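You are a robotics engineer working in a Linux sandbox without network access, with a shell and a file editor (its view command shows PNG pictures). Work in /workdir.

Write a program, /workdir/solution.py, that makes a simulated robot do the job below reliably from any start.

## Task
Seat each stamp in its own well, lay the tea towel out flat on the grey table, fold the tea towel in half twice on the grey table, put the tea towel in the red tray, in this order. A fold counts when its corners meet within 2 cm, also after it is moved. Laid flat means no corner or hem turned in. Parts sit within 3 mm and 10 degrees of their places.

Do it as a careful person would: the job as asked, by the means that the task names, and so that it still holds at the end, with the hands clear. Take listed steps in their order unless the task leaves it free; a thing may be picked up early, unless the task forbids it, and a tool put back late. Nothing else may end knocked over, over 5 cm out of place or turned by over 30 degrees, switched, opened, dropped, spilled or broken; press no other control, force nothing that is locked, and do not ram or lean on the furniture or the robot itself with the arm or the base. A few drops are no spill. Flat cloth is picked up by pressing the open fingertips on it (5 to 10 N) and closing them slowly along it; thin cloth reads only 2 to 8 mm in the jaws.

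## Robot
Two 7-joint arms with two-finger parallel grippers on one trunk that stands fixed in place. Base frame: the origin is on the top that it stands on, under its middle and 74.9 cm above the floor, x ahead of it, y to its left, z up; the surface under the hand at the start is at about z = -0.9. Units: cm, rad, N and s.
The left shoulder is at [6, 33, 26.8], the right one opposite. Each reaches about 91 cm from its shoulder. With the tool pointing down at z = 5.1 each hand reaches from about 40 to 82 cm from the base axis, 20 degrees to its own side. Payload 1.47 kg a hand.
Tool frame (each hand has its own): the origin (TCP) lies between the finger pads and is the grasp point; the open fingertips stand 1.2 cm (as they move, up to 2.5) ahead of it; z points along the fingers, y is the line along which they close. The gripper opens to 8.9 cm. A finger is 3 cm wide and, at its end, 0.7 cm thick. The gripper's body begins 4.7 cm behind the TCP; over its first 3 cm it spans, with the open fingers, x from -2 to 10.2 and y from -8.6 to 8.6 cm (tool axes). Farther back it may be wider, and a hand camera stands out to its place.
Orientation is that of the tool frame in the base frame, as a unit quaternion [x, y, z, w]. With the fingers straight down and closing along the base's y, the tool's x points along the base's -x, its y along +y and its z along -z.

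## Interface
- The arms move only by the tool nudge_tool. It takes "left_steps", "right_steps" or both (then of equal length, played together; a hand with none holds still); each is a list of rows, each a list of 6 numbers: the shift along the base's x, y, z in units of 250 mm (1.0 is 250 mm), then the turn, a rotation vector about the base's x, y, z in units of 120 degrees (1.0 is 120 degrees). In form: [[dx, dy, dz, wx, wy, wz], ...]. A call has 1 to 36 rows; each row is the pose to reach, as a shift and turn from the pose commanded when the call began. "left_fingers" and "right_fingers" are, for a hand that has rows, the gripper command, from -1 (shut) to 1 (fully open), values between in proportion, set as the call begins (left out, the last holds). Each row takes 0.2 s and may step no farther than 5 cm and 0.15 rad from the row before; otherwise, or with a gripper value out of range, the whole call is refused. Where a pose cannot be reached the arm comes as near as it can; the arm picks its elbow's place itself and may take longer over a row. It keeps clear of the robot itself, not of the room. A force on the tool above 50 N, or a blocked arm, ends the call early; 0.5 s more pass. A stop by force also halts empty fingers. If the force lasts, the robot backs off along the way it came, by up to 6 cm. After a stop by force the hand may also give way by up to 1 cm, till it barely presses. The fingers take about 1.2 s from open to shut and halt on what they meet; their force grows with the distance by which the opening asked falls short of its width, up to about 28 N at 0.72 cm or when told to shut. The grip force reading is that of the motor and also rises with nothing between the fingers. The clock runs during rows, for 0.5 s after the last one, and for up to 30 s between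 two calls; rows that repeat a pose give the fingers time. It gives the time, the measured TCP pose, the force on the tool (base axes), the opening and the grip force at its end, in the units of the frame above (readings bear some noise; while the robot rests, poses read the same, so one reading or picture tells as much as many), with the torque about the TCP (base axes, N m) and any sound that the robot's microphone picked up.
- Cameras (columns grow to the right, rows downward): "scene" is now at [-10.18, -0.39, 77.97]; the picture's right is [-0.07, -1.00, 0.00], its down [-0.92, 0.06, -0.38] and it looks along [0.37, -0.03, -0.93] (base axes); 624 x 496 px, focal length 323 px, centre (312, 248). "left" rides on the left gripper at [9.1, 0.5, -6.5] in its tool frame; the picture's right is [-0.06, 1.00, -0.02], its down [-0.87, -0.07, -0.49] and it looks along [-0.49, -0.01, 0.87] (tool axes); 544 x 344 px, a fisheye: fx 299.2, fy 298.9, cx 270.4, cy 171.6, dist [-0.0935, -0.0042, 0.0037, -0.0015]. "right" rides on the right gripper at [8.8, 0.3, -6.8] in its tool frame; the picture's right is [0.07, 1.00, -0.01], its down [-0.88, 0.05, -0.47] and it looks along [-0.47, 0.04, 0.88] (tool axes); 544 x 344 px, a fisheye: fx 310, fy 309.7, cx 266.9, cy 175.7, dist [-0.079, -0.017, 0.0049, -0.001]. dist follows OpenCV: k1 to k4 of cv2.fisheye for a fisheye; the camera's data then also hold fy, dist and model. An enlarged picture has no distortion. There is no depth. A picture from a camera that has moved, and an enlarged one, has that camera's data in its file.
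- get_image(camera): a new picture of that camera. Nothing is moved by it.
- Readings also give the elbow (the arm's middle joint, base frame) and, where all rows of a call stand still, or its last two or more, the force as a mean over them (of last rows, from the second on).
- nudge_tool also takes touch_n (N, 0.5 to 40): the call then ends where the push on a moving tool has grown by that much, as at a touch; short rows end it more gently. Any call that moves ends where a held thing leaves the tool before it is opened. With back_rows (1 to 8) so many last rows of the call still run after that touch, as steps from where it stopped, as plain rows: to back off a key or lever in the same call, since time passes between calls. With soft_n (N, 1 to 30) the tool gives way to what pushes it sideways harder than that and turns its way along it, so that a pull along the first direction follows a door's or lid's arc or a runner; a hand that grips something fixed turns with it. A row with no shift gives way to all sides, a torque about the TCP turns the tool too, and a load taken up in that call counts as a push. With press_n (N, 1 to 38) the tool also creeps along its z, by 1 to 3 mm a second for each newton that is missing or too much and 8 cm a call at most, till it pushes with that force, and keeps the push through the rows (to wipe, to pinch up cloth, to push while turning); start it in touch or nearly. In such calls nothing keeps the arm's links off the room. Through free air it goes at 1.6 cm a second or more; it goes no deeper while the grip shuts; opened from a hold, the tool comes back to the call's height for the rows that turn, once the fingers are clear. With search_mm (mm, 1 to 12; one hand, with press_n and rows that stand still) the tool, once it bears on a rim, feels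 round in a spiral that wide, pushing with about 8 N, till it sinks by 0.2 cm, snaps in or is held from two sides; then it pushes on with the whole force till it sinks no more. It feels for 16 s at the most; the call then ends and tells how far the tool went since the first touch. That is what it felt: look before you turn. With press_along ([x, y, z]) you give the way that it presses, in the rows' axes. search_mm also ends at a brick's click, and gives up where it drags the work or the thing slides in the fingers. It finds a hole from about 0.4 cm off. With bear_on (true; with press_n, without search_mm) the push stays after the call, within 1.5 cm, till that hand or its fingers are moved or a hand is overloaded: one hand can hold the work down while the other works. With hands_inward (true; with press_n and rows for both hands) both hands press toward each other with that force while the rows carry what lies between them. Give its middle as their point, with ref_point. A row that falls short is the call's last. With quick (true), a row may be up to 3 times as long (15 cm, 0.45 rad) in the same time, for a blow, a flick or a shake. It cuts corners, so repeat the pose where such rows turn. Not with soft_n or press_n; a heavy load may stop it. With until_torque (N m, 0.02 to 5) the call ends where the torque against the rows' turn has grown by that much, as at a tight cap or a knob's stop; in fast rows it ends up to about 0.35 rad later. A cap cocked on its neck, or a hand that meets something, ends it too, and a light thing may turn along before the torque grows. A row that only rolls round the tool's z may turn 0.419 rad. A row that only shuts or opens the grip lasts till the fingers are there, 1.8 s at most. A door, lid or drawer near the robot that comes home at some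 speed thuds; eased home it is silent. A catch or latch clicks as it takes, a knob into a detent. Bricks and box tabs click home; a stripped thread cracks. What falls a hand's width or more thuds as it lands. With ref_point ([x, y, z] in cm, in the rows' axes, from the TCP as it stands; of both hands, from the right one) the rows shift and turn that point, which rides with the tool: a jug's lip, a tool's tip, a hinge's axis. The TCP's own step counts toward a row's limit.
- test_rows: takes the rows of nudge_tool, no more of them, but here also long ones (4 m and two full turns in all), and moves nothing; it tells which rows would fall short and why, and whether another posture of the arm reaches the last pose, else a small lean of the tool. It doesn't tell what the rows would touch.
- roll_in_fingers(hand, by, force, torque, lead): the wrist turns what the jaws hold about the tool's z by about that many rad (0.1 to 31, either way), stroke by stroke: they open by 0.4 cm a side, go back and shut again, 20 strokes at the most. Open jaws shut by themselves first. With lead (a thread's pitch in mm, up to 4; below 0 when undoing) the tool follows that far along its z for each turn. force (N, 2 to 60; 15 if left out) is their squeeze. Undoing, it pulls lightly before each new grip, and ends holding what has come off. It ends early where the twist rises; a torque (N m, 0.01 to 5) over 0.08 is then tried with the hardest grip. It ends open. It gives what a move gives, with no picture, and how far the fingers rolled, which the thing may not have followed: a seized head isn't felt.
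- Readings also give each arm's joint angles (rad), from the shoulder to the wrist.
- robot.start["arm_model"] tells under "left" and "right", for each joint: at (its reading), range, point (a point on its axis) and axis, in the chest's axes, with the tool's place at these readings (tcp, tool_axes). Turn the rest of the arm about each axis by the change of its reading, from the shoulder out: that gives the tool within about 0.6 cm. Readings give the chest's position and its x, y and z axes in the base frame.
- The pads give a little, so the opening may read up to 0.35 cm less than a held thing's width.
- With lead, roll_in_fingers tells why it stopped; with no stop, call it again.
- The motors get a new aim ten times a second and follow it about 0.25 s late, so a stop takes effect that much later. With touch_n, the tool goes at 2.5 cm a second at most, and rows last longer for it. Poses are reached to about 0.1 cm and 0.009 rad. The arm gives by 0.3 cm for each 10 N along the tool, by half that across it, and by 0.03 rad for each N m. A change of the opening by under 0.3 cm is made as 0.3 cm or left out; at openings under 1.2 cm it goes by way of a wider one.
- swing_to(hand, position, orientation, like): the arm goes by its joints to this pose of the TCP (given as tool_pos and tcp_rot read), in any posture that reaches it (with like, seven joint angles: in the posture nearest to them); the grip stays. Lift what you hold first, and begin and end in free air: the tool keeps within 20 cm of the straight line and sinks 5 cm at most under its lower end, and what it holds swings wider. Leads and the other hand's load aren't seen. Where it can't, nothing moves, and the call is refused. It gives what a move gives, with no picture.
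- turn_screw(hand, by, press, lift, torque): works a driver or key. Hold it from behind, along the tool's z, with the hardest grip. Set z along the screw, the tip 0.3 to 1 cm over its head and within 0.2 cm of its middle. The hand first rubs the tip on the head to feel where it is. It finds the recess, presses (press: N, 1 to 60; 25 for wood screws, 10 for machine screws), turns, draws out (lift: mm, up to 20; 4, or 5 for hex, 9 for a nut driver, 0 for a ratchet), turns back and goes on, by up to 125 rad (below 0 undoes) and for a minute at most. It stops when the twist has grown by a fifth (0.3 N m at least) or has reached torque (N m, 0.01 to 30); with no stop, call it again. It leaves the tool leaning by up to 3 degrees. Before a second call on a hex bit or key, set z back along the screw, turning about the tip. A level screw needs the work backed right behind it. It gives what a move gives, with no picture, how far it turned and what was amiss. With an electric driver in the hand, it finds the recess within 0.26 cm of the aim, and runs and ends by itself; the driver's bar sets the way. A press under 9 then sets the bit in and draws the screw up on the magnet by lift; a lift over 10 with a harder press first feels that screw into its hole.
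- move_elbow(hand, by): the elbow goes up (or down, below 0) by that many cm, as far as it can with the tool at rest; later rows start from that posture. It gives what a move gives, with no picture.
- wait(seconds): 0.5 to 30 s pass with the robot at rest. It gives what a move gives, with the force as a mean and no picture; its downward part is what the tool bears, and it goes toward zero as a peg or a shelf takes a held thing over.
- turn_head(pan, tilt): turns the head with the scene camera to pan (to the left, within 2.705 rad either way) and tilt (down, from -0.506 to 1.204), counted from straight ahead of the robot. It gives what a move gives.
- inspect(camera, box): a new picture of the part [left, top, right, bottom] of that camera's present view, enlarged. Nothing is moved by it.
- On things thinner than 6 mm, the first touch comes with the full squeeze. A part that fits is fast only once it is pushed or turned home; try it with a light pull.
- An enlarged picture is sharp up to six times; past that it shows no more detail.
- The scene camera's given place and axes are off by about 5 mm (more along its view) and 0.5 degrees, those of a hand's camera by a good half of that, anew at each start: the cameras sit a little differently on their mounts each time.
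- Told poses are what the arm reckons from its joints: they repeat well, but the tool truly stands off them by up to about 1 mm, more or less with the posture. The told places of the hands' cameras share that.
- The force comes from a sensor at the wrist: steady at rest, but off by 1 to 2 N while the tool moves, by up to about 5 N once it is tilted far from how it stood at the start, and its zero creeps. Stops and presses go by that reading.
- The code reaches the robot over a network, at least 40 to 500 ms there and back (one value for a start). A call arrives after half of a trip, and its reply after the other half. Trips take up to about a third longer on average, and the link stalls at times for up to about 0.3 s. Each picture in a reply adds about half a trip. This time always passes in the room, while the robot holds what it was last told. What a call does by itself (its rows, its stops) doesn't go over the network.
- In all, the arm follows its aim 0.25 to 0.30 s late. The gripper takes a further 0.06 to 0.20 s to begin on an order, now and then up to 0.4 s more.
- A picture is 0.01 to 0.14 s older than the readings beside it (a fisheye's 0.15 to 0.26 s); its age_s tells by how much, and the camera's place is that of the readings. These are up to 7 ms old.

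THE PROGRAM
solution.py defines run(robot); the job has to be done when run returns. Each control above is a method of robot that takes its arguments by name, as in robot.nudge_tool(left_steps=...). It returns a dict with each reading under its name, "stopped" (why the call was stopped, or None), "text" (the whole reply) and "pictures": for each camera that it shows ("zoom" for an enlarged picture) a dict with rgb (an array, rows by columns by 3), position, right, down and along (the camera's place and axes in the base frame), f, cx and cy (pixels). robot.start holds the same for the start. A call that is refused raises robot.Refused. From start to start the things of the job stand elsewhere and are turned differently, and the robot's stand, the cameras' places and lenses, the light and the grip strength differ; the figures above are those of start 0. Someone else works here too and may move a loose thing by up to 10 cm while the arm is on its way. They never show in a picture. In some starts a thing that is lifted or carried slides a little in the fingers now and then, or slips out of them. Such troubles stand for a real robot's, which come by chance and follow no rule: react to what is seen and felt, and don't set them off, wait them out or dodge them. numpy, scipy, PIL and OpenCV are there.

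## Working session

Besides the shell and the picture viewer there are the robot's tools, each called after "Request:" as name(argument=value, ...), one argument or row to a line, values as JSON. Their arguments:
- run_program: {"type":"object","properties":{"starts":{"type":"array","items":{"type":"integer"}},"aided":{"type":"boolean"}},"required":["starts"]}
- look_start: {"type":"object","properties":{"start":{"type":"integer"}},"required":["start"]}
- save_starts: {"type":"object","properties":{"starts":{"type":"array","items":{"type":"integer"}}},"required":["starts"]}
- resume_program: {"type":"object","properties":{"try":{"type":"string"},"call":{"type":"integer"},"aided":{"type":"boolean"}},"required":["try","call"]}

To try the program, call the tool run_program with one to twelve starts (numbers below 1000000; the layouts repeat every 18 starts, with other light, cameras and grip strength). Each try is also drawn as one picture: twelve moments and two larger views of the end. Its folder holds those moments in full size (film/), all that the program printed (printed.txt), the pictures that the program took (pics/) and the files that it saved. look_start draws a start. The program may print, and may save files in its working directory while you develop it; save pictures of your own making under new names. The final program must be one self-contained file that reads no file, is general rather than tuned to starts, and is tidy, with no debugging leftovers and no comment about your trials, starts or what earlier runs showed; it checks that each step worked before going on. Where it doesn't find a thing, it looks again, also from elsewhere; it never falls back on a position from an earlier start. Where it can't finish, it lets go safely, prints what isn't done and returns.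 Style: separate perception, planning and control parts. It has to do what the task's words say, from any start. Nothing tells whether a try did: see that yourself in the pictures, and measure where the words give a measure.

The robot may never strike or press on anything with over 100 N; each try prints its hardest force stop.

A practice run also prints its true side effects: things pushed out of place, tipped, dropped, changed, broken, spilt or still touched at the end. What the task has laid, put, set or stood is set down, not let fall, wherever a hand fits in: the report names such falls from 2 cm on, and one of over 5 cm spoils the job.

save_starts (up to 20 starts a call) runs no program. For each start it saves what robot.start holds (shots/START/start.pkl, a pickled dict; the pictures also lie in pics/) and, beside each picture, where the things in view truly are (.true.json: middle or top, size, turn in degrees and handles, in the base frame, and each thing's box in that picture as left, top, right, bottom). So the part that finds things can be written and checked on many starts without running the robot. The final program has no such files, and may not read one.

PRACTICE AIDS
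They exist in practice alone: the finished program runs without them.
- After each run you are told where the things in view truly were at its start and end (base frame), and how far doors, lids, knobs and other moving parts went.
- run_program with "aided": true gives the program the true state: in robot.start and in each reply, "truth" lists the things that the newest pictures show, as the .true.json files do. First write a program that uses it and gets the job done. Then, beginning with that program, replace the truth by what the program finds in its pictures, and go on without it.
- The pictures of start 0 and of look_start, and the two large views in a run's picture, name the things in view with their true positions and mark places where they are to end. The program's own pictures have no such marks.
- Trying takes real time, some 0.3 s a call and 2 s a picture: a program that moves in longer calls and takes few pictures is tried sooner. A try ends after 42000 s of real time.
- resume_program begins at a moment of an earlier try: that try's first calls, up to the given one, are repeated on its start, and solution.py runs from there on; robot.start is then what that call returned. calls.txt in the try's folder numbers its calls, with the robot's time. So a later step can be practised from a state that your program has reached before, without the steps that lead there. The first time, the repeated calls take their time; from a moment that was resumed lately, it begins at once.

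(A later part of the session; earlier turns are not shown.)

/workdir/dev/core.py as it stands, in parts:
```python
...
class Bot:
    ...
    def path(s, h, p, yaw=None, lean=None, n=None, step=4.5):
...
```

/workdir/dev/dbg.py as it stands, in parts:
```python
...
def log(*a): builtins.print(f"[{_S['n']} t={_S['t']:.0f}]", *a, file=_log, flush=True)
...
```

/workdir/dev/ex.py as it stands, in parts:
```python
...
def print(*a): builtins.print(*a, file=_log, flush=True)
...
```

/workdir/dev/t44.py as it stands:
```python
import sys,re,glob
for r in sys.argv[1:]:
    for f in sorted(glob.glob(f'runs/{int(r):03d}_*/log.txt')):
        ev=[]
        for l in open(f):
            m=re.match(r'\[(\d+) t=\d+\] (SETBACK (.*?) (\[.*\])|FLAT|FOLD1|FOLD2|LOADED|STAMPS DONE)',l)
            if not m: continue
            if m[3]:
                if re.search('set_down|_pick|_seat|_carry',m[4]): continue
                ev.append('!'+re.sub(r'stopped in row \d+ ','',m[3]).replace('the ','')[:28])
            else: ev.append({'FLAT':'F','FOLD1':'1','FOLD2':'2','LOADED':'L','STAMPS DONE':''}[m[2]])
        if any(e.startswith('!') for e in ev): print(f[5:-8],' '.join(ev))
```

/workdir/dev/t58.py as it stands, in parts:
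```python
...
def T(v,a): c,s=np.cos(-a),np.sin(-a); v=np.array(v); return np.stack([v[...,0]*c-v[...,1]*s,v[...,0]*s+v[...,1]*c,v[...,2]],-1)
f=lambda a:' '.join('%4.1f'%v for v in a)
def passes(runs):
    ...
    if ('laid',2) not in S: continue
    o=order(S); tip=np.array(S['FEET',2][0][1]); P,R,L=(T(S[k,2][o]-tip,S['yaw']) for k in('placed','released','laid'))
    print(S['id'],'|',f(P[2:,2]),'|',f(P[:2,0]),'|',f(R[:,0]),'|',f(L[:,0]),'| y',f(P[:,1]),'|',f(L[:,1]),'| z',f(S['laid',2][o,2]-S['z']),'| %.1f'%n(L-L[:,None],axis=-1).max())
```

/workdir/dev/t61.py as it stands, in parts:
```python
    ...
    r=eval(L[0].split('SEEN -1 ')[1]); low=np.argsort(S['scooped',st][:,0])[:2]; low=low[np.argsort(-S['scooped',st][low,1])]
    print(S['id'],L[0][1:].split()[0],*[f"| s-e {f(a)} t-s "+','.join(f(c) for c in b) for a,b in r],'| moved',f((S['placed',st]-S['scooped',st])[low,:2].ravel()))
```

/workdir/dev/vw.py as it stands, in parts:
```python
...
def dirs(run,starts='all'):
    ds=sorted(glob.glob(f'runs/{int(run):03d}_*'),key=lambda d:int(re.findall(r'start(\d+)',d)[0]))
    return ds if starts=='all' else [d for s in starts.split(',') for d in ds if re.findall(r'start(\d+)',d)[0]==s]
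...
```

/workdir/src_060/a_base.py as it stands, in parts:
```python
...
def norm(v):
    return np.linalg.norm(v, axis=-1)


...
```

Request:
run_program(
  starts=[84,85,86,87,88,89,90,91,92,93,94,95],
  aided=true,
)

```text
start 84: the program ran to its end; ended at 1599 s after 903 calls; force stops 0; side effects: gift tray was pushed out of place; picture: runs/060_start84/film.png
truly, at the start (base frame, cm): yellow star stamp middle [43.6, -39.9, 1.9], turned -104.0 degrees; green triangle stamp middle [41.3, -45.0, 1.9], turned 110.0 degrees; red round stamp middle [52.2, -32.1, 1.9], turned -37.0 degrees; blue square stamp middle [44.5, -32.2, 1.9], turned -144.0 degrees; teal hexagon stamp middle [42.1, -25.1, 1.4], turned -91.0 degrees; pink heart stamp middle [52.1, -46.2, 1.9], turned -150.0 degrees; tea towel middle [32.8, -1.4, 1.5], its own corners [[19.0, -5.0, -0.4], [34.6, -5.8, -0.4], [42.3, 4.7, -0.4], [25.2, -0.3, 3.3]], 21% lying open; grey table top [19.5, -2.0, -0.5], turned -89.0 degrees; red tray top [38.7, 29.9, -0.1], turned -80.0 degrees; wooden stamp holder middle [32.7, -37.2, 0.7], turned 90.0 degrees; grey project board middle [39.7, -37.2, 0.0], turned 90.0 degrees; red tray middle [38.7, 29.9, 1.0], turned 100.0 degrees
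truly, at the end (base frame, cm): yellow star stamp middle [30.1, -42.1, 2.5], turned -127.0 degrees; green triangle stamp middle [29.3, -36.7, 2.5], turned 89.0 degrees; red round stamp middle [30.0, -31.4, 2.5], turned -41.0 degrees; blue square stamp middle [35.2, -42.0, 2.5], turned 179.0 degrees; teal hexagon stamp middle [35.2, -36.8, 2.5], turned -92.0 degrees; pink heart stamp middle [35.3, -31.4, 2.5], turned 89.0 degrees; tea towel middle [33.3, -1.7, 0.1], its own corners [[24.5, 21.1, -0.4], [33.2, -14.5, 0.2], [30.4, -12.8, -0.4], [54.2, 11.0, -0.4]], 60% lying open; grey table top [19.5, -2.0, -0.5], turned -89.0 degrees; red tray top [43.1, 39.6, -0.1], turned -91.0 degrees; grey project board middle [39.6, -37.0, 0.0], turned 89.0 degrees; wooden stamp holder middle [32.6, -36.7, 0.7], turned 89.0 degrees; red tray middle [43.1, 39.6, 1.0], turned 89.0 degrees
Starting over with the towel: forced.
Starting over with the towel: the tray does not slide.
Starting over with the towel: the towel is still bunched up.
Starting over with the towel: the towel is still bunched up.
Starting over with the towel: the towel did not open.

start 85: the program ran to its end; ended at 1528 s after 967 calls; force stops 0; side effects: none; picture: runs/060_start85/film.png
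truly, at the start (base frame, cm): yellow star stamp middle [49.1, -45.7, 1.8], turned 59.0 degrees; green triangle stamp middle [54.8, -34.2, 1.3], turned 81.0 degrees; red round stamp middle [42.9, -51.0, 1.7], turned -143.0 degrees; blue square stamp middle [47.1, -37.9, 1.8], turned 73.0 degrees; teal hexagon stamp middle [44.0, -32.1, 1.8], turned 153.0 degrees; pink heart stamp middle [42.3, -38.6, 1.8], turned 48.0 degrees; tea towel middle [35.1, -4.3, 1.5], its own corners [[21.5, -7.3, -0.6], [34.2, -10.3, -0.6], [43.0, 4.0, -0.6], [28.8, -4.9, 4.6]], 20% lying open; grey table top [21.9, -3.3, -0.7], turned -95.0 degrees; red tray top [45.7, 23.0, -0.3], turned -87.0 degrees; wooden stamp holder middle [30.3, -40.1, 0.6], turned 90.0 degrees; grey project board middle [37.4, -40.1, -0.2], turned 90.0 degrees; red tray middle [45.7, 23.0, 0.9], turned 93.0 degrees
truly, at the end (base frame, cm): yellow star stamp middle [27.2, -45.7, 2.5], turned 91.0 degrees; green triangle stamp middle [26.8, -40.1, 2.5], turned 91.0 degrees; red round stamp middle [27.2, -34.4, 2.5], turned -142.0 degrees; blue square stamp middle [32.9, -45.6, 2.5], turned 91.0 degrees; teal hexagon stamp middle [32.8, -40.1, 2.5], turned 151.0 degrees; pink heart stamp middle [32.9, -34.4, 2.5], turned 91.0 degrees; tea towel middle [48.8, 23.7, 0.1], its own corners [[58.5, 16.0, 1.0], [58.7, 16.8, 0.6], [58.7, 15.8, -0.2], [58.4, 16.5, 1.1]], 25% lying open; grey table top [21.9, -3.3, -0.7], turned -95.0 degrees; red tray top [45.7, 23.0, -0.3], turned -87.0 degrees; red tray middle [45.7, 23.0, 0.9], turned 93.0 degrees; grey project board middle [37.1, -40.0, -0.2], turned 91.0 degrees; wooden stamp holder middle [30.1, -40.0, 0.6], turned 91.0 degrees; dauber middle [54.8, 67.3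, 1.9], turned -95.0 degrees
Starting over with the towel: forced.
All steps are done.

start 86: the program ran to its end; ended at 2026 s after 1107 calls; force stops 0; side effects: none; picture: runs/060_start86/film.png
truly, at the start (base frame, cm): yellow star stamp middle [52.0, -43.4, 1.9], turned 55.0 degrees; green triangle stamp middle [57.9, -30.7, 1.6], turned -86.0 degrees; red round stamp middle [47.4, -36.3, 1.9], turned 131.0 degrees; blue square stamp middle [44.8, -45.6, 1.9], turned 125.0 degrees; teal hexagon stamp middle [44.6, -25.6, 1.6], turned -101.0 degrees; pink heart stamp middle [59.1, -43.7, 1.3], turned -51.0 degrees; tea towel middle [37.9, -5.7, 1.8], its own corners [[24.2, -10.5, -0.4], [37.0, -12.1, -0.4], [45.7, 2.8, -0.4], [30.7, -5.2, 2.7]], 21% lying open; grey table top [20.7, -3.6, -0.5], turned -87.0 degrees; red tray top [42.4, 28.7, -0.1], turned -81.0 degrees; wooden stamp holder middle [35.5, -37.3, 0.8], turned 93.0 degrees; grey project board middle [42.2, -36.9, 0.0], turned 93.0 degrees; red tray middle [42.4, 28.7, 1.0], turned 99.0 degrees
truly, at the end (base frame, cm): yellow star stamp middle [32.8, -43.3, 2.5], turned 23.0 degrees; green triangle stamp middle [32.6, -38.9, 2.5], turned -144.0 degrees; red round stamp middle [31.9, -33.5, 2.5], turned 141.0 degrees; blue square stamp middle [37.8, -43.0, 2.5], turned 96.0 degrees; teal hexagon stamp middle [37.2, -38.1, 2.5], turned -84.0 degrees; pink heart stamp middle [36.8, -33.0, 2.5], turned 97.0 degrees; tea towel middle [42.9, 28.9, 0.6], its own corners [[53.7, 22.5, 0.2], [53.5, 22.2, 1.3], [53.8, 22.8, 0.9], [53.8, 23.6, 0.3]], 25% lying open; grey table top [20.7, -3.6, -0.5], turned -87.0 degrees; red tray top [42.3, 28.8, -0.1], turned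 -82.0 degrees; red tray middle [42.3, 28.8, 1.0], turned 98.0 degrees; grey project board middle [41.7, -37.5, 0.0], turned 94.0 degrees; wooden stamp holder middle [34.8, -38.3, 0.8], turned 95.0 degrees
Starting over with the towel: forced.
Starting over with the towel: the towel is still bunched up.
All steps are done.

start 87: the program ran to its end; ended at 1606 s after 832 calls; force stops 0; side effects: none; picture: runs/060_start87/film.png
truly, at the start (base frame, cm): yellow star stamp middle [46.9, -37.9, 1.7], turned -151.0 degrees; green triangle stamp middle [38.2, -45.7, 1.7], turned 178.0 degrees; red round stamp middle [47.9, -31.8, 1.7], turned 8.0 degrees; blue square stamp middle [53.9, -25.6, 1.1], turned 77.0 degrees; teal hexagon stamp middle [41.2, -42.7, 1.7], turned 38.0 degrees; pink heart stamp middle [48.6, -45.3, 1.7], turned 43.0 degrees; tea towel middle [38.5, -3.6, 1.1], its own corners [[25.8, -8.2, -0.7], [42.1, -8.1, -0.7], [46.7, 4.8, -0.7], [31.6, 3.5, -0.5]], 24% lying open; grey table top [18.8, 0.0, -0.8], turned -91.0 degrees; red tray top [43.5, 27.6, -0.4], turned -90.0 degrees; wooden stamp holder middle [31.9, -34.7, 0.5], turned 83.0 degrees; grey project board middle [38.6, -35.6, -0.3], turned 83.0 degrees; red tray middle [43.5, 27.6, 0.8], turned 90.0 degrees
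truly, at the end (base frame, cm): yellow star stamp middle [28.9, -39.7, 2.3], turned -134.0 degrees; green triangle stamp middle [29.6, -34.8, 2.3], turned -157.0 degrees; red round stamp middle [30.1, -29.0, 2.3], turned 7.0 degrees; blue square stamp middle [33.9, -40.3, 2.3], turned 82.0 degrees; teal hexagon stamp middle [34.6, -35.0, 2.3], turned 23.0 degrees; pink heart stamp middle [35.3, -29.8, 2.3], turned 83.0 degrees; tea towel middle [33.1, -3.8, -0.3], its own corners [[49.6, -24.2, -0.5], [20.2, -6.9, 2.5], [23.6, 19.9, -0.7], [25.3, -14.1, -0.7]], 57% lying open; grey table top [18.8, 0.0, -0.8], turned -91.0 degrees; red tray top [43.8, 42.4, -0.4], turned -92.0 degrees; grey project board middle [38.7, -35.6, -0.3], turned 83.0 degrees; wooden stamp holder middle [32.0, -34.7, 0.5], turned 83.0 degrees; red tray middle [43.8, 42.4, 0.8], turned 88.0 degrees
Starting over with the towel: forced.
Starting over with the towel: the tray was not found.
Starting over with the towel: the towel is still bunched up.
Starting over with the towel: stopped in row 7 (right hand): the held thing left the tool; the commanded pose is now the measured one.
Starting over with the towel: the towel did not open.

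start 88: the program ran to its end; ended at 1804 s after 1189 calls; force stops 0; side effects: none; picture: runs/060_start88/film.png
truly, at the start (base frame, cm): yellow star stamp middle [46.1, -41.1, 2.3], turned 118.0 degrees; green triangle stamp middle [42.7, -36.0, 2.3], turned 154.0 degrees; red round stamp middle [52.4, -43.7, 2.3], turned -18.0 degrees; blue square stamp middle [56.5, -40.3, 2.3], turned 103.0 degrees; teal hexagon stamp middle [49.7, -26.3, 2.3], turned -96.0 degrees; pink heart stamp middle [41.1, -28.1, 2.3], turned 161.0 degrees; tea towel middle [34.6, -4.0, 1.9], its own corners [[21.7, -10.0, -0.1], [37.7, -8.3, -0.1], [43.3, 2.9, -0.1], [28.1, -4.6, 3.3]], 22% lying open; grey table top [19.1, -4.5, -0.2], turned -87.0 degrees; red tray top [38.0, 28.6, 0.2], turned -90.0 degrees; wooden stamp holder middle [33.4, -39.8, 1.1], turned 109.0 degrees; grey project board middle [40.1, -37.6, 0.3], turned 109.0 degrees; red tray middle [38.0, 28.6, 1.3], turned 90.0 degrees
truly, at the end (base frame, cm): yellow star stamp middle [31.7, -45.5, 2.9], turned 108.0 degrees; green triangle stamp middle [29.7, -40.5, 2.9], turned 108.0 degrees; red round stamp middle [28.4, -35.2, 2.9], turned -11.0 degrees; blue square stamp middle [36.9, -43.8, 2.9], turned 108.0 degrees; teal hexagon stamp middle [35.3, -38.7, 2.9], turned -72.0 degrees; pink heart stamp middle [33.7, -33.5, 2.9], turned 108.0 degrees; tea towel middle [40.0, 28.8, 0.9], its own corners [[50.4, 21.3, 1.2], [50.5, 21.7, 1.3], [50.0, 21.2, 2.1], [50.4, 21.5, 0.3]], 25% lying open; grey table top [19.1, -4.5, -0.2], turned -87.0 degrees; red tray top [38.0, 28.7, 0.2], turned -90.0 degrees; red tray middle [38.0, 28.7, 1.3], turned 90.0 degrees; grey project board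 middle [39.6, -37.8, 0.3], turned 108.0 degrees; wooden stamp holder middle [32.8, -39.5, 1.1], turned 108.0 degrees
Starting over with the towel: forced.
Starting over with the towel: no long hem was found.
Starting over with the towel: the corner has moved.
Starting over with the towel: the towel did not open.
All steps are done.

start 89: the program ran to its end; ended at 2316 s after 1343 calls; force stops 0; side effects: none; picture: runs/060_start89/film.png
truly, at the start (base frame, cm): yellow star stamp middle [39.5, -33.1, 2.3], turned 146.0 degrees; green triangle stamp middle [44.7, -28.4, 2.3], turned 178.0 degrees; red round stamp middle [40.1, -41.2, 2.3], turned -111.0 degrees; blue square stamp middle [46.7, -32.9, 2.3], turned 48.0 degrees; teal hexagon stamp middle [39.5, -26.8, 2.3], turned -6.0 degrees; pink heart stamp middle [47.8, -41.5, 2.3], turned 1.0 degrees; tea towel middle [33.4, -1.1, 1.8], its own corners [[19.2, -5.0, 0.0], [35.4, -5.3, 0.0], [43.9, 4.4, 0.0], [29.3, 3.8, 6.0]], 22% lying open; grey table top [18.1, 1.3, -0.1], turned -90.0 degrees; red tray top [36.9, 32.5, 0.3], turned -92.0 degrees; grey project board middle [36.8, -33.0, 0.4], turned 95.0 degrees; wooden stamp holder middle [30.3, -33.6, 1.2], turned 95.0 degrees
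truly, at the end (base frame, cm): yellow star stamp middle [27.6, -38.5, 2.9], turned 168.0 degrees; green triangle stamp middle [27.5, -33.8, 2.9], turned -145.0 degrees; red round stamp middle [26.8, -28.4, 2.9], turned -114.0 degrees; blue square stamp middle [32.7, -38.0, 2.9], turned 95.0 degrees; teal hexagon stamp middle [32.1, -32.9, 2.9], turned -25.0 degrees; pink heart stamp middle [31.9, -27.9, 2.9], turned 95.0 degrees; tea towel middle [40.4, 33.1, 0.7], its own corners [[49.1, 24.0, 1.3], [50.0, 25.0, 0.4], [49.4, 24.4, 0.4], [48.4, 24.5, 1.2]], 26% lying open; grey table top [18.1, 1.3, -0.1], turned -90.0 degrees; red tray top [36.8, 32.7, 0.3], turned -93.0 degrees; red tray middle [36.8, 32.7, 1.4], turned 87.0 degrees; grey project board middle [36.4, -32.6, 0.4], turned 95.0 degrees; wooden stamp holder middle [29.7, -33.1, 1.2], turned 95.0 degrees
Starting over with the towel: forced.
Starting over with the towel: the towel did not open.
Starting over with the towel: the towel did not open.
Starting over with the towel: the towel is still bunched up.
All steps are done.

start 90: the program ran to its end; ended at 2054 s after 1167 calls; force stops 0; side effects: none; picture: runs/060_start90/film.png
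truly, at the start (base frame, cm): yellow star stamp middle [43.3, -37.0, 1.5], turned -107.0 degrees; green triangle stamp middle [55.4, -27.8, 0.9], turned 21.0 degrees; red round stamp middle [46.7, -48.6, 1.5], turned -44.0 degrees; blue square stamp middle [51.2, -38.5, 1.5], turned 173.0 degrees; teal hexagon stamp middle [43.4, -27.2, 1.2], turned -131.0 degrees; pink heart stamp middle [43.1, -43.0, 1.5], turned -142.0 degrees; tea towel middle [33.8, -5.0, 1.4], its own corners [[20.1, -6.8, -0.8], [34.8, -9.8, -0.8], [43.3, 0.2, -0.8], [29.3, -6.7, 5.5]], 21% lying open; grey table top [21.6, -2.6, -0.9], turned -93.0 degrees; red tray top [43.3, 22.5, -0.5], turned -76.0 degrees; grey project board middle [39.6, -37.8, -0.4], turned 75.0 degrees; red tray middle [43.3, 22.5, 0.6], turned 104.0 degrees; wooden stamp holder middle [33.4, -36.2, 0.4], turned 75.0 degrees
truly, at the end (base frame, cm): yellow star stamp middle [30.0, -40.4, 2.0], turned -141.0 degrees; green triangle stamp middle [30.6, -35.3, 2.0], turned 76.0 degrees; red round stamp middle [32.3, -30.5, 2.0], turned -44.0 degrees; blue square stamp middle [34.6, -41.5, 2.0], turned 167.0 degrees; teal hexagon stamp middle [35.9, -36.6, 2.0], turned -104.0 degrees; pink heart stamp middle [37.1, -31.8, 2.0], turned 78.0 degrees; tea towel middle [45.3, 22.8, 0.2], its own corners [[57.2, 17.8, 0.0], [56.7, 18.3, 0.0], [56.5, 18.1, -0.2], [56.6, 18.9, 0.6]], 25% lying open; grey table top [21.6, -2.6, -0.9], turned -93.0 degrees; red tray top [43.3, 22.6, -0.5], turned -76.0 degrees; red tray middle [43.3, 22.6, 0.6], turned 104.0 degrees; grey project board middle [39.7, -37.6, -0.4], turned 76.0 degrees; wooden stamp holder middle [33.4, -36.0, 0.4], turned 76.0 degrees
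Starting over with the towel: the corner has moved.
Starting over with the towel: the towel is still bunched up.
Starting over with the towel: forced.
Starting over with the towel: the tray does not slide.
All steps are done.

start 91: the program ran to its end; ended at 1796 s after 993 calls; force stops 1, the hardest at 50 N; side effects: none; picture: runs/060_start91/film.png
truly, at the start (base frame, cm): yellow star stamp middle [42.1, -38.3, 2.0], turned 102.0 degrees; green triangle stamp middle [56.6, -28.7, 1.4], turned -71.0 degrees; red round stamp middle [44.3, -45.3, 2.0], turned 54.0 degrees; blue square stamp middle [47.6, -29.3, 2.0], turned 0.0 degrees; teal hexagon stamp middle [41.4, -30.6, 2.0], turned 18.0 degrees; pink heart stamp middle [54.4, -41.9, 2.0], turned 113.0 degrees; tea towel middle [36.3, 5.9, 1.3], its own corners [[22.9, 2.3, -0.5], [39.0, 1.6, -0.5], [46.1, 12.9, -0.5], [31.4, 5.8, 3.9]], 23% lying open; grey table top [19.7, -2.9, -0.6], turned -90.0 degrees; red tray top [38.5, 32.2, -0.2], turned -90.0 degrees; wooden stamp holder middle [32.7, -39.7, 1.1], turned 102.0 degrees; grey project board middle [39.2, -38.3, -0.1], turned 102.0 degrees
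truly, at the end (base frame, cm): yellow star stamp middle [31.4, -46.1, 3.0], turned 102.0 degrees; green triangle stamp middle [30.6, -39.9, 3.0], turned -17.0 degrees; red round stamp middle [29.1, -34.8, 3.0], turned 52.0 degrees; blue square stamp middle [37.2, -44.7, 3.0], turned 12.0 degrees; teal hexagon stamp middle [36.0, -39.1, 3.0], turned 43.0 degrees; pink heart stamp middle [34.7, -33.4, 3.0], turned 101.0 degrees; tea towel middle [40.3, 32.9, 0.3], its own corners [[50.3, 24.6, 0.3], [50.3, 25.3, 0.4], [49.3, 25.0, 1.1], [50.4, 24.5, -0.1]], 25% lying open; grey table top [19.7, -2.9, -0.6], turned -90.0 degrees; red tray top [38.5, 32.5, -0.2], turned -90.0 degrees; red tray middle [38.5, 32.5, 0.8], turned 90.0 degrees; grey project board middle [39.2, -38.3, -0.1], turned 102.0 degrees; wooden stamp holder middle [33.1, -39.8, 1.1], turned 103.0 degrees
Starting over with the towel: forced.
All steps are done.

start 92: the program ran to its end; ended at 1431 s after 868 calls; force stops 0; side effects: tea towel on the floor; gift tray was pushed out of place; picture: runs/060_start92/film.png
truly, at the start (base frame, cm): yellow star stamp middle [49.7, -34.0, 2.2], turned 21.0 degrees; green triangle stamp middle [58.6, -19.7, 1.9], turned 123.0 degrees; red round stamp middle [49.4, -40.4, 2.2], turned -21.0 degrees; blue square stamp middle [57.6, -31.6, 2.2], turned -57.0 degrees; teal hexagon stamp middle [51.3, -19.8, 1.9], turned -162.0 degrees; pink heart stamp middle [59.4, -39.6, 2.2], turned 71.0 degrees; tea towel middle [39.2, 2.0, 1.4], its own corners [[27.4, -6.5, -0.3], [43.1, -2.3, -0.3], [45.6, 11.1, -0.3], [32.5, 9.3, -0.1]], 27% lying open; grey table top [21.4, 0.0, -0.4], turned -84.0 degrees; red tray top [35.9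, 33.0, 0.0], turned -75.0 degrees; wooden stamp holder middle [37.9, -35.3, 0.9], turned 105.0 degrees; grey project board middle [44.7, -33.5, 0.1], turned 105.0 degrees
truly, at the end (base frame, cm): yellow star stamp middle [36.5, -41.1, 2.8], turned 32.0 degrees; green triangle stamp middle [34.7, -36.2, 2.8], turned 105.0 degrees; red round stamp middle [33.8, -30.7, 2.8], turned -23.0 degrees; blue square stamp middle [41.8, -39.8, 2.8], turned -75.0 degrees; teal hexagon stamp middle [40.4, -34.6, 2.8], turned -135.0 degrees; pink heart stamp middle [39.2, -29.3, 2.8], turned 103.0 degrees; tea towel middle [78.0, 25.6, -72.7], its own corners [[88.0, 19.7, -74.3], [76.0, 40.1, -72.4], [87.3, 34.2, -71.3], [79.9, 33.3, -72.6]], 26% lying open; grey table top [21.4, 0.0, -0.4], turned -84.0 degrees; grey project board middle [44.7, -33.5, 0.1], turned 105.0 degrees; wooden stamp holder middle [37.8, -35.3, 0.9], turned 105.0 degrees
Starting over with the towel: forced.
Starting over with the towel: the towel is not in sight.
Starting over with the towel: the tray was not found.
Starting over with the towel: the tray was not found.
Starting over with the towel: the tray was not found.

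start 93: the program ran to its end; ended at 1872 s after 1033 calls; force stops 0; side effects: none; picture: runs/060_start93/film.png
truly, at the start (base frame, cm): yellow star stamp middle [42.0, -31.4, 2.3], turned 24.0 degrees; green triangle stamp middle [45.5, -36.9, 2.3], turned -91.0 degrees; red round stamp middle [42.4, -50.4, 2.0], turned -88.0 degrees; blue square stamp middle [41.7, -42.7, 2.3], turned 169.0 degrees; teal hexagon stamp middle [51.8, -30.4, 2.3], turned -17.0 degrees; pink heart stamp middle [49.0, -47.4, 2.3], turned 177.0 degrees; tea towel middle [38.0, -3.7, 1.7], its own corners [[25.7, -9.8, -0.1], [41.3, -8.3, -0.1], [44.9, 5.1, -0.1], [31.4, 1.8, 0.3]], 26% lying open; grey table top [17.4, -5.0, -0.2], turned -89.0 degrees; red tray top [36.5, 29.9, 0.2], turned -86.0 degrees; grey project board middle [38.0, -38.6, 0.3], turned 89.0 degrees; wooden stamp holder middle [31.7, -38.5, 1.3], turned 89.0 degrees; red tray middle [36.5, 29.9, 1.3], turned 94.0 degrees
truly, at the end (base frame, cm): yellow star stamp middle [28.8, -43.8, 3.0], turned 16.0 degrees; green triangle stamp middle [29.3, -38.0, 3.0], turned -31.0 degrees; red round stamp middle [29.1, -32.9, 3.0], turned -91.0 degrees; blue square stamp middle [34.2, -44.1, 3.2], turned 178.0 degrees; teal hexagon stamp middle [34.3, -38.6, 3.2], turned -31.0 degrees; pink heart stamp middle [34.6, -33.1, 3.2], turned 87.0 degrees; tea towel middle [36.9, 29.7, 0.9], its own corners [[47.2, 23.2, 1.4], [47.7, 22.6, 0.6], [47.3, 22.9, 0.3], [46.7, 22.8, 1.3]], 25% lying open; grey table top [17.4, -5.0, -0.2], turned -89.0 degrees; red tray top [36.5, 29.8, 0.2], turned -86.0 degrees; red tray middle [36.5, 29.8, 1.3], turned 94.0 degrees; grey project board middle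 [38.0, -38.7, 0.3], turned 89.0 degrees; wooden stamp holder middle [31.7, -38.5, 1.3], turned 89.0 degrees; dauber middle [42.8, 68.6, 2.5], turned -89.0 degrees
Starting over with the towel: forced.
All steps are done.

start 94: the program ran to its end; ended at 2222 s after 1186 calls; force stops 1, the hardest at 64 N; side effects: none; picture: runs/060_start94/film.png
truly, at the start (base frame, cm): yellow star stamp middle [41.8, -48.9, 1.9], turned 172.0 degrees; green triangle stamp middle [41.2, -27.4, 2.3], turned 42.0 degrees; red round stamp middle [43.4, -41.4, 2.3], turned -165.0 degrees; blue square stamp middle [54.6, -38.5, 2.3], turned -65.0 degrees; teal hexagon stamp middle [54.2, -28.6, 2.3], turned -143.0 degrees; pink heart stamp middle [55.1, -47.7, 1.7], turned -115.0 degrees; tea towel middle [38.8, -6.3, 1.9], its own corners [[24.3, -9.8, 0.0], [41.5, -11.2, 0.0], [48.3, 0.5, 0.0], [35.0, -0.5, 0.1]], 23% lying open; grey table top [22.4, -1.8, -0.1], turned -94.0 degrees; red tray top [41.0, 23.9, 0.3], turned -87.0 degrees; wooden stamp holder middle [32.8, -37.4, 1.2], turned 94.0 degrees; grey project board middle [40.0, -36.9, 0.4], turned 94.0 degrees; red tray middle [41.0, 23.9, 1.4], turned 93.0 degrees
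truly, at the end (base frame, cm): yellow star stamp middle [30.1, -42.7, 2.9], turned 164.0 degrees; green triangle stamp middle [29.4, -37.5, 2.9], turned 92.0 degrees; red round stamp middle [29.7, -32.3, 2.9], turned -169.0 degrees; blue square stamp middle [35.1, -42.3, 2.9], turned -88.0 degrees; teal hexagon stamp middle [34.8, -37.3, 2.9], turned -148.0 degrees; pink heart stamp middle [34.8, -32.2, 2.9], turned 92.0 degrees; tea towel middle [43.1, 24.4, 1.0], its own corners [[53.1, 17.7, 1.0], [53.9, 16.8, 0.7], [53.9, 16.6, 0.4], [52.9, 17.3, 0.9]], 25% lying open; grey table top [22.4, -1.8, -0.1], turned -94.0 degrees; red tray top [41.1, 23.9, 0.3], turned -88.0 degrees; red tray middle [41.1, 23.9, 1.4], turned 92.0 degrees; grey project board middle [40.0, -36.9, 0.4], turned 94.0 degrees; wooden stamp holder middle [32.4, -37.4, 1.2], turned 92.0 degrees
Starting over with the towel: forced.
Starting over with the towel: the tray does not slide.
Starting over with the towel: the corner has moved.
Starting over with the towel: the towel did not open.
All steps are done.

start 95: the program ran to its end; ended at 1800 s after 971 calls; force stops 0; side effects: none; picture: runs/060_start95/film.png
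truly, at the start (base frame, cm): yellow star stamp middle [42.9, -33.9, 1.7], turned 98.0 degrees; green triangle stamp middle [46.4, -44.1, 1.7], turned -27.0 degrees; red round stamp middle [44.5, -38.9, 1.7], turned 155.0 degrees; blue square stamp middle [51.3, -44.1, 1.7], turned 30.0 degrees; teal hexagon stamp middle [52.2, -35.2, 1.7], turned 96.0 degrees; pink heart stamp middle [54.3, -46.7, 1.7], turned -57.0 degrees; tea towel middle [31.9, -6.5, 0.9], its own corners [[17.9, -12.1, -0.9], [33.5, -11.4, -0.8], [42.2, 0.8, -0.9], [24.5, -0.9, -0.7]], 26% lying open; grey table top [18.4, -6.3, -0.9], turned -90.0 degrees; red tray top [38.6, 23.5, -0.5], turned -103.0 degrees; wooden stamp holder middle [31.3, -43.0, 0.8], turned 105.0 degrees; grey project board middle [38.4, -41.1, -0.4], turned 105.0 degrees; red tray middle [38.6, 23.5, 0.6], turned 77.0 degrees
truly, at the end (base frame, cm): yellow star stamp middle [30.1, -49.9, 2.7], turned 104.0 degrees; green triangle stamp middle [28.9, -43.8, 2.5], turned -15.0 degrees; red round stamp middle [27.2, -38.8, 2.4], turned 155.0 degrees; blue square stamp middle [35.8, -48.4, 2.7], turned 15.0 degrees; teal hexagon stamp middle [34.2, -42.8, 2.5], turned 104.0 degrees; pink heart stamp middle [32.8, -37.4, 2.4], turned 104.0 degrees; tea towel middle [40.8, -15.4, 0.1], its own corners [[20.7, -4.3, 0.1], [49.4, -18.6, -0.8], [52.2, -11.8, -0.4], [42.4, -16.3, -0.9]], 32% lying open; grey table top [18.4, -6.3, -0.9], turned -90.0 degrees; red tray top [40.8, 39.5, -0.5], turned -90.0 degrees; grey project board middle [38.5, -40.9, -0.4], turned 105.0 degrees; wooden stamp holder middle [31.5, -43.7, 0.6], turned 105.0 degrees; red tray middle [40.8, 39.5, 0.6], turned 90.0 degrees; dauber middle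 [44.9, 66.9, 1.7], turned -90.0 degrees
Starting over with the towel: forced.
Starting over with the towel: no long hem was found.
Starting over with the towel: a corner or a hem is turned in.
Starting over with the towel: no long hem was found.
Starting over with the towel: the towel is still bunched up.
```

```bash
cd /workdir && python3 dev/t44.py 060 | cut -c1-220; for s in 84 85 86 87 88 89 90 91 92 93 94 95; do echo -n "$s: "; grep -h "FOLD1\|FOLD2\|LOADED\|HOME" runs/060_start$s/log.txt | sed -E 's/.*\] (FOLD1) d03 d12 d01 d32 \[([0-9.]+), ([0-9.]+),.*/F1 \2,\3/; s/.*\] (FOLD2|LOADED|HOME) .* all ([0-9.]+).*/\1 \2/' | tr '\n' ' '; echo; done; grep -h CAMS runs/060_*/log.txt | cut -c1-200
```

```text
060_start84  F 1 2 L !forced !tray does not slide !towel is still bunched up !towel is still bunched up !towel did not open
060_start85  F 1 2 L !forced F 1 2 L 
060_start86  F 1 2 L !forced !towel is still bunched up F 1 2 L 
060_start87  F 1 2 L !forced !tray was not found !towel is still bunched up !(right hand): held thing lef !towel did not open
060_start88  F 1 2 L !forced !no long hem was found !corner has moved !towel did not open F 1 2 L 
060_start89  F 1 2 L !forced !towel did not open !towel did not open !towel is still bunched up !(right hand): held thing lef F 1 2 L 
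060_start90  !corner has moved !towel is still bunched up F 1 2 L !forced !tray does not slide !(right hand): held thing lef F 1 2 L 
060_start91  F 1 2 L !forced F 1 2 L 
060_start92  F 1 2 L !forced !towel is not in sight !tray was not found !tray was not found !tray was not found !tray was not found !tray was not found !tray was not found !tray was not found
060_start93  F 1 2 L !forced F 1 2 L 
060_start94  F 1 2 L !forced !tray does not slide !corner has moved !towel did not open F 1 2 L 
060_start95  F 1 2 L !forced !no long hem was found !a corner or a hem is turned  !no long hem was found !towel is still bunched up
84: F1 0.6,0.6 FOLD2 1.1 LOADED 1.2 
85: F1 1.1,0.6 FOLD2 0.6 LOADED 1.0 F1 0.8,1.6 FOLD2 1.6 LOADED 1.5 HOME 1.5 
86: F1 1.6,1.3 FOLD2 2.0 LOADED 1.8 F1 1.7,0.2 FOLD2 1.6 LOADED 1.7 HOME 1.7 
87: F1 1.8,0.6 FOLD2 1.0 LOADED 1.1 
88: F1 2.1,1.9 FOLD2 2.6 LOADED 2.9 F1 1.2,1.8 FOLD2 1.4 LOADED 1.9 HOME 1.9 
89: F1 0.7,0.4 FOLD2 0.8 LOADED 1.1 F1 0.2,1.2 FOLD2 1.7 LOADED 1.9 HOME 1.9 
90: F1 1.0,1.4 FOLD2 1.9 LOADED 11.2 F1 0.5,0.3 FOLD2 1.6 LOADED 1.4 HOME 1.4 
91: F1 0.6,1.2 FOLD2 1.2 LOADED 1.1 F1 0.9,0.8 FOLD2 1.4 LOADED 1.8 HOME 1.7 
92: F1 1.7,0.6 FOLD2 1.4 LOADED 1.2 
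93: F1 2.5,1.9 FOLD2 1.4 LOADED 1.3 F1 0.3,0.6 FOLD2 1.4 LOADED 1.2 HOME 1.2 
94: F1 1.7,1.2 FOLD2 1.4 LOADED 1.2 F1 0.6,0.6 FOLD2 1.5 LOADED 1.4 HOME 1.5 
95: F1 0.7,0.1 FOLD2 0.7 LOADED 0.7 
[45 t=75] CAMS {'right': [0.294, -0.368, -0.536, -0.004, -0.004, -0.0], 'left': [0.668, -0.036, -0.353, 0.002, 0.014, 0.003]}
[45 t=72] CAMS {'right': [-0.037, -0.056, -0.089, 0.003, -0.004, -0.002], 'left': [-0.046, -0.088, 0.245, 0.004, -0.001, 0.003]}
[45 t=83] CAMS {'right': [-0.266, -0.192, -0.132, -0.004, -0.004, -0.0], 'left': [0.156, 0.206, 0.127, 0.004, -0.008, 0.001]}
[45 t=84] CAMS {'right': [-0.039, -0.014, -0.298, 0.003, -0.004, -0.003], 'left': [0.151, -0.375, -0.173, -0.001, 0.005, -0.0]}
[45 t=65] CAMS {'right': [0.329, 0.024, -0.035, 0.002, -0.005, -0.001], 'left': [0.121, 0.198, 0.212, -0.001, -0.001, 0.0]}
[45 t=76] CAMS {'right': [-0.172, -0.028, -0.278, 0.004, -0.0, -0.001], 'left': [-0.129, 0.088, 0.425, -0.003, -0.005, -0.0]}
[45 t=79] CAMS {'right': [0.086, 0.303, -0.004, -0.003, -0.001, -0.0], 'left': [0.256, -0.302, 0.52, 0.012, 0.003, -0.002]}
[66 t=120] CAMS {'right': [-0.325, -0.256, -0.153, -0.001, 0.001, -0.001], 'left': [0.383, 0.113, 0.264, -0.004, 0.001, 0.001]}
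[47 t=77] CAMS {'right': [-0.086, -0.132, -0.202, 0.001, -0.008, -0.003], 'left': [0.739, 0.19, -0.227, -0.013, 0.007, -0.001]}
[45 t=81] CAMS {'right': [0.28, 0.025, -0.251, -0.007, 0.007, 0.001], 'left': [0.16, 0.131, 0.131, -0.011, -0.001, -0.001]}
[45 t=83] CAMS {'right': [0.129, -0.141, -0.165, -0.002, 0.0, 0.002], 'left': [-0.197, 0.134, 0.127, -0.001, -0.009, -0.002]}
[45 t=82] CAMS {'right': [-0.128, -0.13, -0.108, 0.001, -0.005, -0.0], 'left': [-0.002, -0.445, 0.27, 0.004, 0.016, 0.0]}
```

```bash
cd /workdir; cat dev/t62.py | head -30; python3 dev/t62.py 60 | cut -c1-250
```

```text
"""fold 1: bottom and top corners relative to the fingertips at landing"""
import sys; sys.path.insert(0,'dev')
from t58 import *
print('id | per hand: lip, x bottom, x top | y bottom, y top placed, y top laid, z top')
R=[]
for S in passes(sys.argv[1:]):
    if ('laid',1) not in S: continue
    F=S['FLAT']; o=np.argsort(F[:,0]); out=''
    for k in(0,1):
        b,t=(p[np.argsort(-F[p,1])][k] for p in(o[:2],o[2:])); tip=np.array(S['FEET',1][k][1]); P,L=(T(S[a,1]-tip,S['yaw']) for a in('placed','laid'))
        r=[P[t,2],L[b,0],L[t,0],L[b,1],P[t,1],L[t,1],S['laid',1][t,2]-S['z']]; R.append(r); out+=' || '+f(r[:3])+' | '+f(r[3:])
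    print(S['id'],out)
R=np.array(R); print('mean',f(R[::2].mean(0)),'|',f(R[1::2].mean(0)))
id | per hand: lip, x bottom, x top | y bottom, y top placed, y top laid, z top
60:  84  ||  1.9 -2.9 -2.6 |  1.2  0.9  0.8  0.4 ||  2.0 -2.8 -2.4 | -1.2 -0.9 -0.8  0.3
60:  85  ||  1.9 -3.2 -2.7 |  0.8  0.7  0.4  1.0 ||  1.8 -2.7 -2.7 | -1.4 -0.8 -0.8  0.3
60:  85  ||  2.0 -2.7 -2.9 |  1.2  0.6  0.3  0.2 ||  2.7 -3.8 -2.6 | -1.0  0.1 -0.5  1.0
60:  86  ||  1.8 -3.8 -2.6 |  0.6  0.9  0.5  1.2 ||  1.8 -3.0 -2.5 | -0.4 -1.1 -0.9  1.6
60:  86  ||  1.8 -2.9 -2.7 |  0.4  0.7  0.3  0.2 ||  2.0 -3.9 -2.5 |  0.5 -1.0 -0.6  0.1
60:  87  ||  1.9 -3.2 -2.4 |  1.1  0.9  0.6  1.5 ||  1.7 -3.0 -2.7 | -1.0 -1.0 -1.0  0.6
60:  88  ||  1.8 -4.4 -2.4 |  0.2  0.6  0.3  0.9 ||  2.0 -3.0 -2.3 | -0.1 -0.4 -0.2  1.9
60:  88  ||  2.1 -3.1 -2.4 |  0.1  1.0  0.4  2.1 ||  2.7 -2.6 -3.0 | -0.1 -0.9 -0.3  1.2
60:  89  ||  2.6 -3.4 -2.8 |  0.9  0.2  0.6  0.3 ||  1.8 -2.5 -2.5 | -1.1 -0.9 -0.7  0.2
60:  89  ||  1.7 -2.5 -2.6 |  0.2  0.4  0.1  0.3 ||  2.2 -3.9 -2.9 | -0.2 -1.2 -0.8  0.1
60:  90  ||  2.0 -3.1 -2.5 | -0.1  0.7  0.6  1.4 ||  2.1 -3.2 -2.9 | -0.1 -1.0 -0.2  1.0
60:  90  ||  3.1 -2.7 -3.3 | -0.2  0.2 -0.2  0.5 ||  3.2 -3.1 -3.1 |  0.3 -0.1 -0.0  0.6
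60:  91  ||  1.9 -3.1 -2.9 |  0.6  0.7  0.5  0.6 ||  1.4 -2.9 -2.6 | -0.9 -0.7 -0.4  1.1
60:  91  ||  2.0 -3.2 -2.8 |  0.3  1.0  0.7  0.7 ||  1.8 -2.6 -2.2 | -0.7 -0.7 -0.5  0.9
60:  92  ||  1.9 -3.0 -2.6 |  0.2  0.8  0.7  1.6 ||  1.8 -3.0 -2.6 | -0.8 -0.6 -0.7  0.6
60:  93  ||  1.9 -3.5 -2.1 |  0.1  0.5 -0.1  2.3 ||  2.0 -2.8 -2.4 | -0.4 -0.5 -0.3  2.0
60:  93  ||  2.6 -2.5 -2.4 | -0.6  0.0 -0.3  0.4 ||  2.4 -2.7 -2.6 |  0.7 -0.3 -0.1  0.4
60:  94  ||  1.9 -4.0 -2.7 |  0.5  0.7  0.4  1.3 ||  2.0 -3.1 -2.7 | -0.5 -0.9 -0.7  1.3
60:  94  ||  2.0 -6.9 -6.2 | -0.7  0.7 -0.7  1.6 ||  2.9 -3.3 -2.9 | -0.1  0.1 -0.4  0.3
60:  95  ||  1.9 -3.1 -2.7 |  1.0  0.7  0.6  0.4 ||  1.7 -2.7 -2.6 | -0.6 -0.7 -0.6  0.2
mean  2.0 -3.3 -2.8  0.4  0.7  0.3  0.9 |  2.1 -3.0 -2.6 -0.5 -0.7 -0.5  0.8
```

```bash
cd /workdir && cat dev/t58.py | head -24; cat > dev/t63.py <<'E'
"""per fold: both sightings (seen-expected | true-seen) and bottom corner at placed/released/laid rel. to tips"""
import sys; sys.path.insert(0,'dev')
from t58 import *
st=int(sys.argv[1])
for S in passes(sys.argv[2:]):
    if ('laid',st) not in S: continue
    run,s=S['id'].replace(' ','').split(':'); L=[l for l in open(dirs(run,s)[0]+'/log.txt') if 'SEEN -1' in l and S['n','SCOOP',st]<int(l[1:].split()[0])<S['n','FEET',st]]
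    r=eval(L[-1].split('SEEN -1 ')[1]); low=np.argsort(S['scooped',st][:,0])[:2]; low=low[np.argsort(-S['scooped',st][low,1])]
    out=''
    for k in (0,1):
        tip=np.array(S['FEET',st][k if st==1 else 0][1]); out+=' || '+f([T(S[a,st][low[k]]-tip,S['yaw'])[0] for a in('placed','released','laid')])
    print(S['id'],L[-1][1:].split()[0],*[f"| s-e {f(a)} t-s "+','.join(f(c) for c in b if norm(np.array(c))<2.4) for a,b in r],out)
E
python3 dev/t63.py 1 60
```

```text
"""fold 2 and load, corners in layer order A B (bottom) C D (top), relative to the left fingertips at landing"""
import sys,re,numpy as np
sys.path.insert(0,'dev')
from vw import dirs
n=np.linalg.norm
def T(v,a): c,s=np.cos(-a),np.sin(-a); v=np.array(v); return np.stack([v[...,0]*c-v[...,1]*s,v[...,0]*s+v[...,1]*c,v[...,2]],-1)
f=lambda a:' '.join('%4.1f'%v for v in a)
def passes(runs):
  for run in runs:
    for D in dirs(run):
      s=re.findall(r'start(\d+)',D)[0]; st=0;S=None;sheet=None
      for l in open(D+'/log.txt'):
        tag=l.split('] ')[1].split()[0] if '] ' in l else ''
        if tag=='FLAT':
            if S: yield S
            st=0;S={'id':f'{run}:{s:>4}'}
        if S is None: continue
        if tag=='SCOOP': st=1+('FOLD1' in S)+('FOLD2' in S)
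        if tag in('SCOOP','FEET'): S[tag,st]=eval(l.split(tag)[1]); S['n',tag,st]=int(l[1:].split()[0])
        if tag=='SHEET': sheet=np.array(eval(l.split('SHEET ')[1].split(' sides')[0]))
        if ' C ' in l:
            C=np.array(eval(l.split(' C ')[1].split(' yaw')[0])); S[tag if tag.isupper() else (tag,st)]=C; S['yaw']=float(l.split(' yaw ')[1].split()[0]); S['z']=float(l.split(' z ')[1]); S['sheet',tag,st]=sheet
      if S: yield S
def order(S):Traceback (most recent call last):
  File "/workdir/dev/t63.py", line 12, in <module>
    print(S['id'],L[-1][1:].split()[0],*[f"| s-e {f(a)} t-s "+','.join(f(c) for c in b if norm(np.array(c))<2.4) for a,b in r],out)
                                                              ~~~~~~~~^^^^^^^^^^^^^^^^^^^^^^^^^^^^^^^^^^^^^^^^^^
  File "/workdir/dev/t63.py", line 12, in <genexpr>
    print(S['id'],L[-1][1:].split()[0],*[f"| s-e {f(a)} t-s "+','.join(f(c) for c in b if norm(np.array(c))<2.4) for a,b in r],out)
                                                                                          ^^^^
NameError: name 'norm' is not defined
```

```bash
cd /workdir && sed -i 's/norm(np.array(c))<2.4/n(c)<2.4/' dev/t63.py && python3 dev/t63.py 1 60
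```

```text
60:  84 391 | s-e -0.2 -0.4 t-s  0.1  0.2 | s-e  0.1  0.3 t-s -0.1 -0.2  || -2.9 -2.9 -2.9 || -2.8 -2.8 -2.8
60:  85 341 | s-e -0.3  0.2 t-s -0.0 -0.7 | s-e  0.3  0.2 t-s -0.1  0.0  || -3.2 -3.1 -3.2 || -2.8 -2.8 -2.7
60:  85 747 | s-e  0.5 -0.6 t-s -0.1 -0.1 | s-e -0.7 -0.2 t-s -0.5  0.7  || -2.8 -2.8 -2.7 || -3.9 -3.9 -3.8
60:  86 398 | s-e -0.6  0.2 t-s -0.2 -0.1 | s-e  0.1  0.5 t-s -0.0  0.0  || -3.8 -3.8 -3.8 || -3.1 -3.0 -3.0
60:  86 879 | s-e  0.1 -0.4 t-s -0.1 -0.0 | s-e -0.7  0.2 t-s -0.2  0.8  || -3.1 -2.9 -2.9 || -4.0 -3.9 -3.9
60:  87 375 | s-e -0.3 -0.3 t-s -0.1  0.3 | s-e  0.1  0.4 t-s -0.2 -0.3  || -3.3 -3.2 -3.2 || -3.1 -3.0 -3.0
60:  88 372 | s-e -1.7  0.1 t-s  0.2 -0.4 | s-e -0.2  0.5 t-s  0.1  0.2  || -4.6 -4.4 -4.4 || -3.2 -3.0 -3.0
60:  88 963 | s-e -0.3  0.1 t-s  0.1 -0.8 | s-e  0.4 -0.8 t-s  0.1  1.4  || -3.3 -3.2 -3.1 || -2.6 -2.6 -2.6
60:  89 466 | s-e -0.2 -0.2 t-s -0.1 -0.2 | s-e  0.3  0.4 t-s -0.1 -0.2  || -3.4 -3.4 -3.4 || -2.4 -2.4 -2.5
60:  89 1125 | s-e  0.3 -0.6 t-s  0.1 -0.1 | s-e -1.1  0.2 t-s -0.0  0.2  || -2.5 -2.5 -2.5 || -3.9 -3.9 -3.9
60:  90 454 | s-e -0.1 -0.5 t-s  0.0  0.0 | s-e -0.6  0.3 t-s  0.2 -0.2  || -3.1 -3.0 -3.1 || -3.6 -3.3 -3.2
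60:  90 946 | s-e -0.1 -0.0 t-s  0.2 -0.3 | s-e -0.1  0.6 t-s -0.2  0.2  || -2.7 -2.6 -2.7 || -3.1 -3.1 -3.1
60:  91 393 | s-e -0.2 -0.3 t-s  0.3 -0.1 | s-e -0.0  0.2 t-s -0.1  0.1  || -3.0 -2.9 -3.1 || -2.9 -2.9 -2.9
60:  91 773 | s-e -0.4 -0.2 t-s  0.1 -0.2 | s-e  0.2  0.1 t-s  0.1  0.1  || -3.2 -3.1 -3.2 || -2.6 -2.6 -2.6
60:  92 499 | s-e -0.4 -0.7 t-s  0.5 -0.3 | s-e  0.1  0.1 t-s -0.1  0.1  || -3.1 -3.0 -3.0 || -3.0 -2.9 -3.0
60:  93 403 | s-e -0.5 -0.0 t-s -0.1 -0.3 | s-e  0.1  0.3 t-s  0.0  0.1  || -3.7 -3.5 -3.5 || -2.9 -2.8 -2.8
60:  93 809 | s-e  0.0  0.2 t-s  0.5 -1.0 | s-e  0.4  0.4 t-s  0.0  0.7  || -2.4 -2.5 -2.5 || -2.7 -2.7 -2.7
60:  94 386 | s-e -0.9  0.1 t-s -0.1 -0.4 | s-e -0.2  0.3 t-s  0.0  0.2  || -4.0 -3.9 -4.0 || -3.2 -3.1 -3.1
60:  94 967 | s-e -1.3  0.2 t-s  0.8 -0.8 | s-e -0.3  0.6 t-s  0.1  0.4  || -3.7 -3.6 -6.9 || -3.3 -3.2 -3.3
60:  95 368 | s-e -0.4 -0.2 t-s -0.1  0.2 | s-e  0.3 -0.1 t-s -0.0  0.3  || -3.2 -3.2 -3.1 || -2.8 -2.8 -2.7
```

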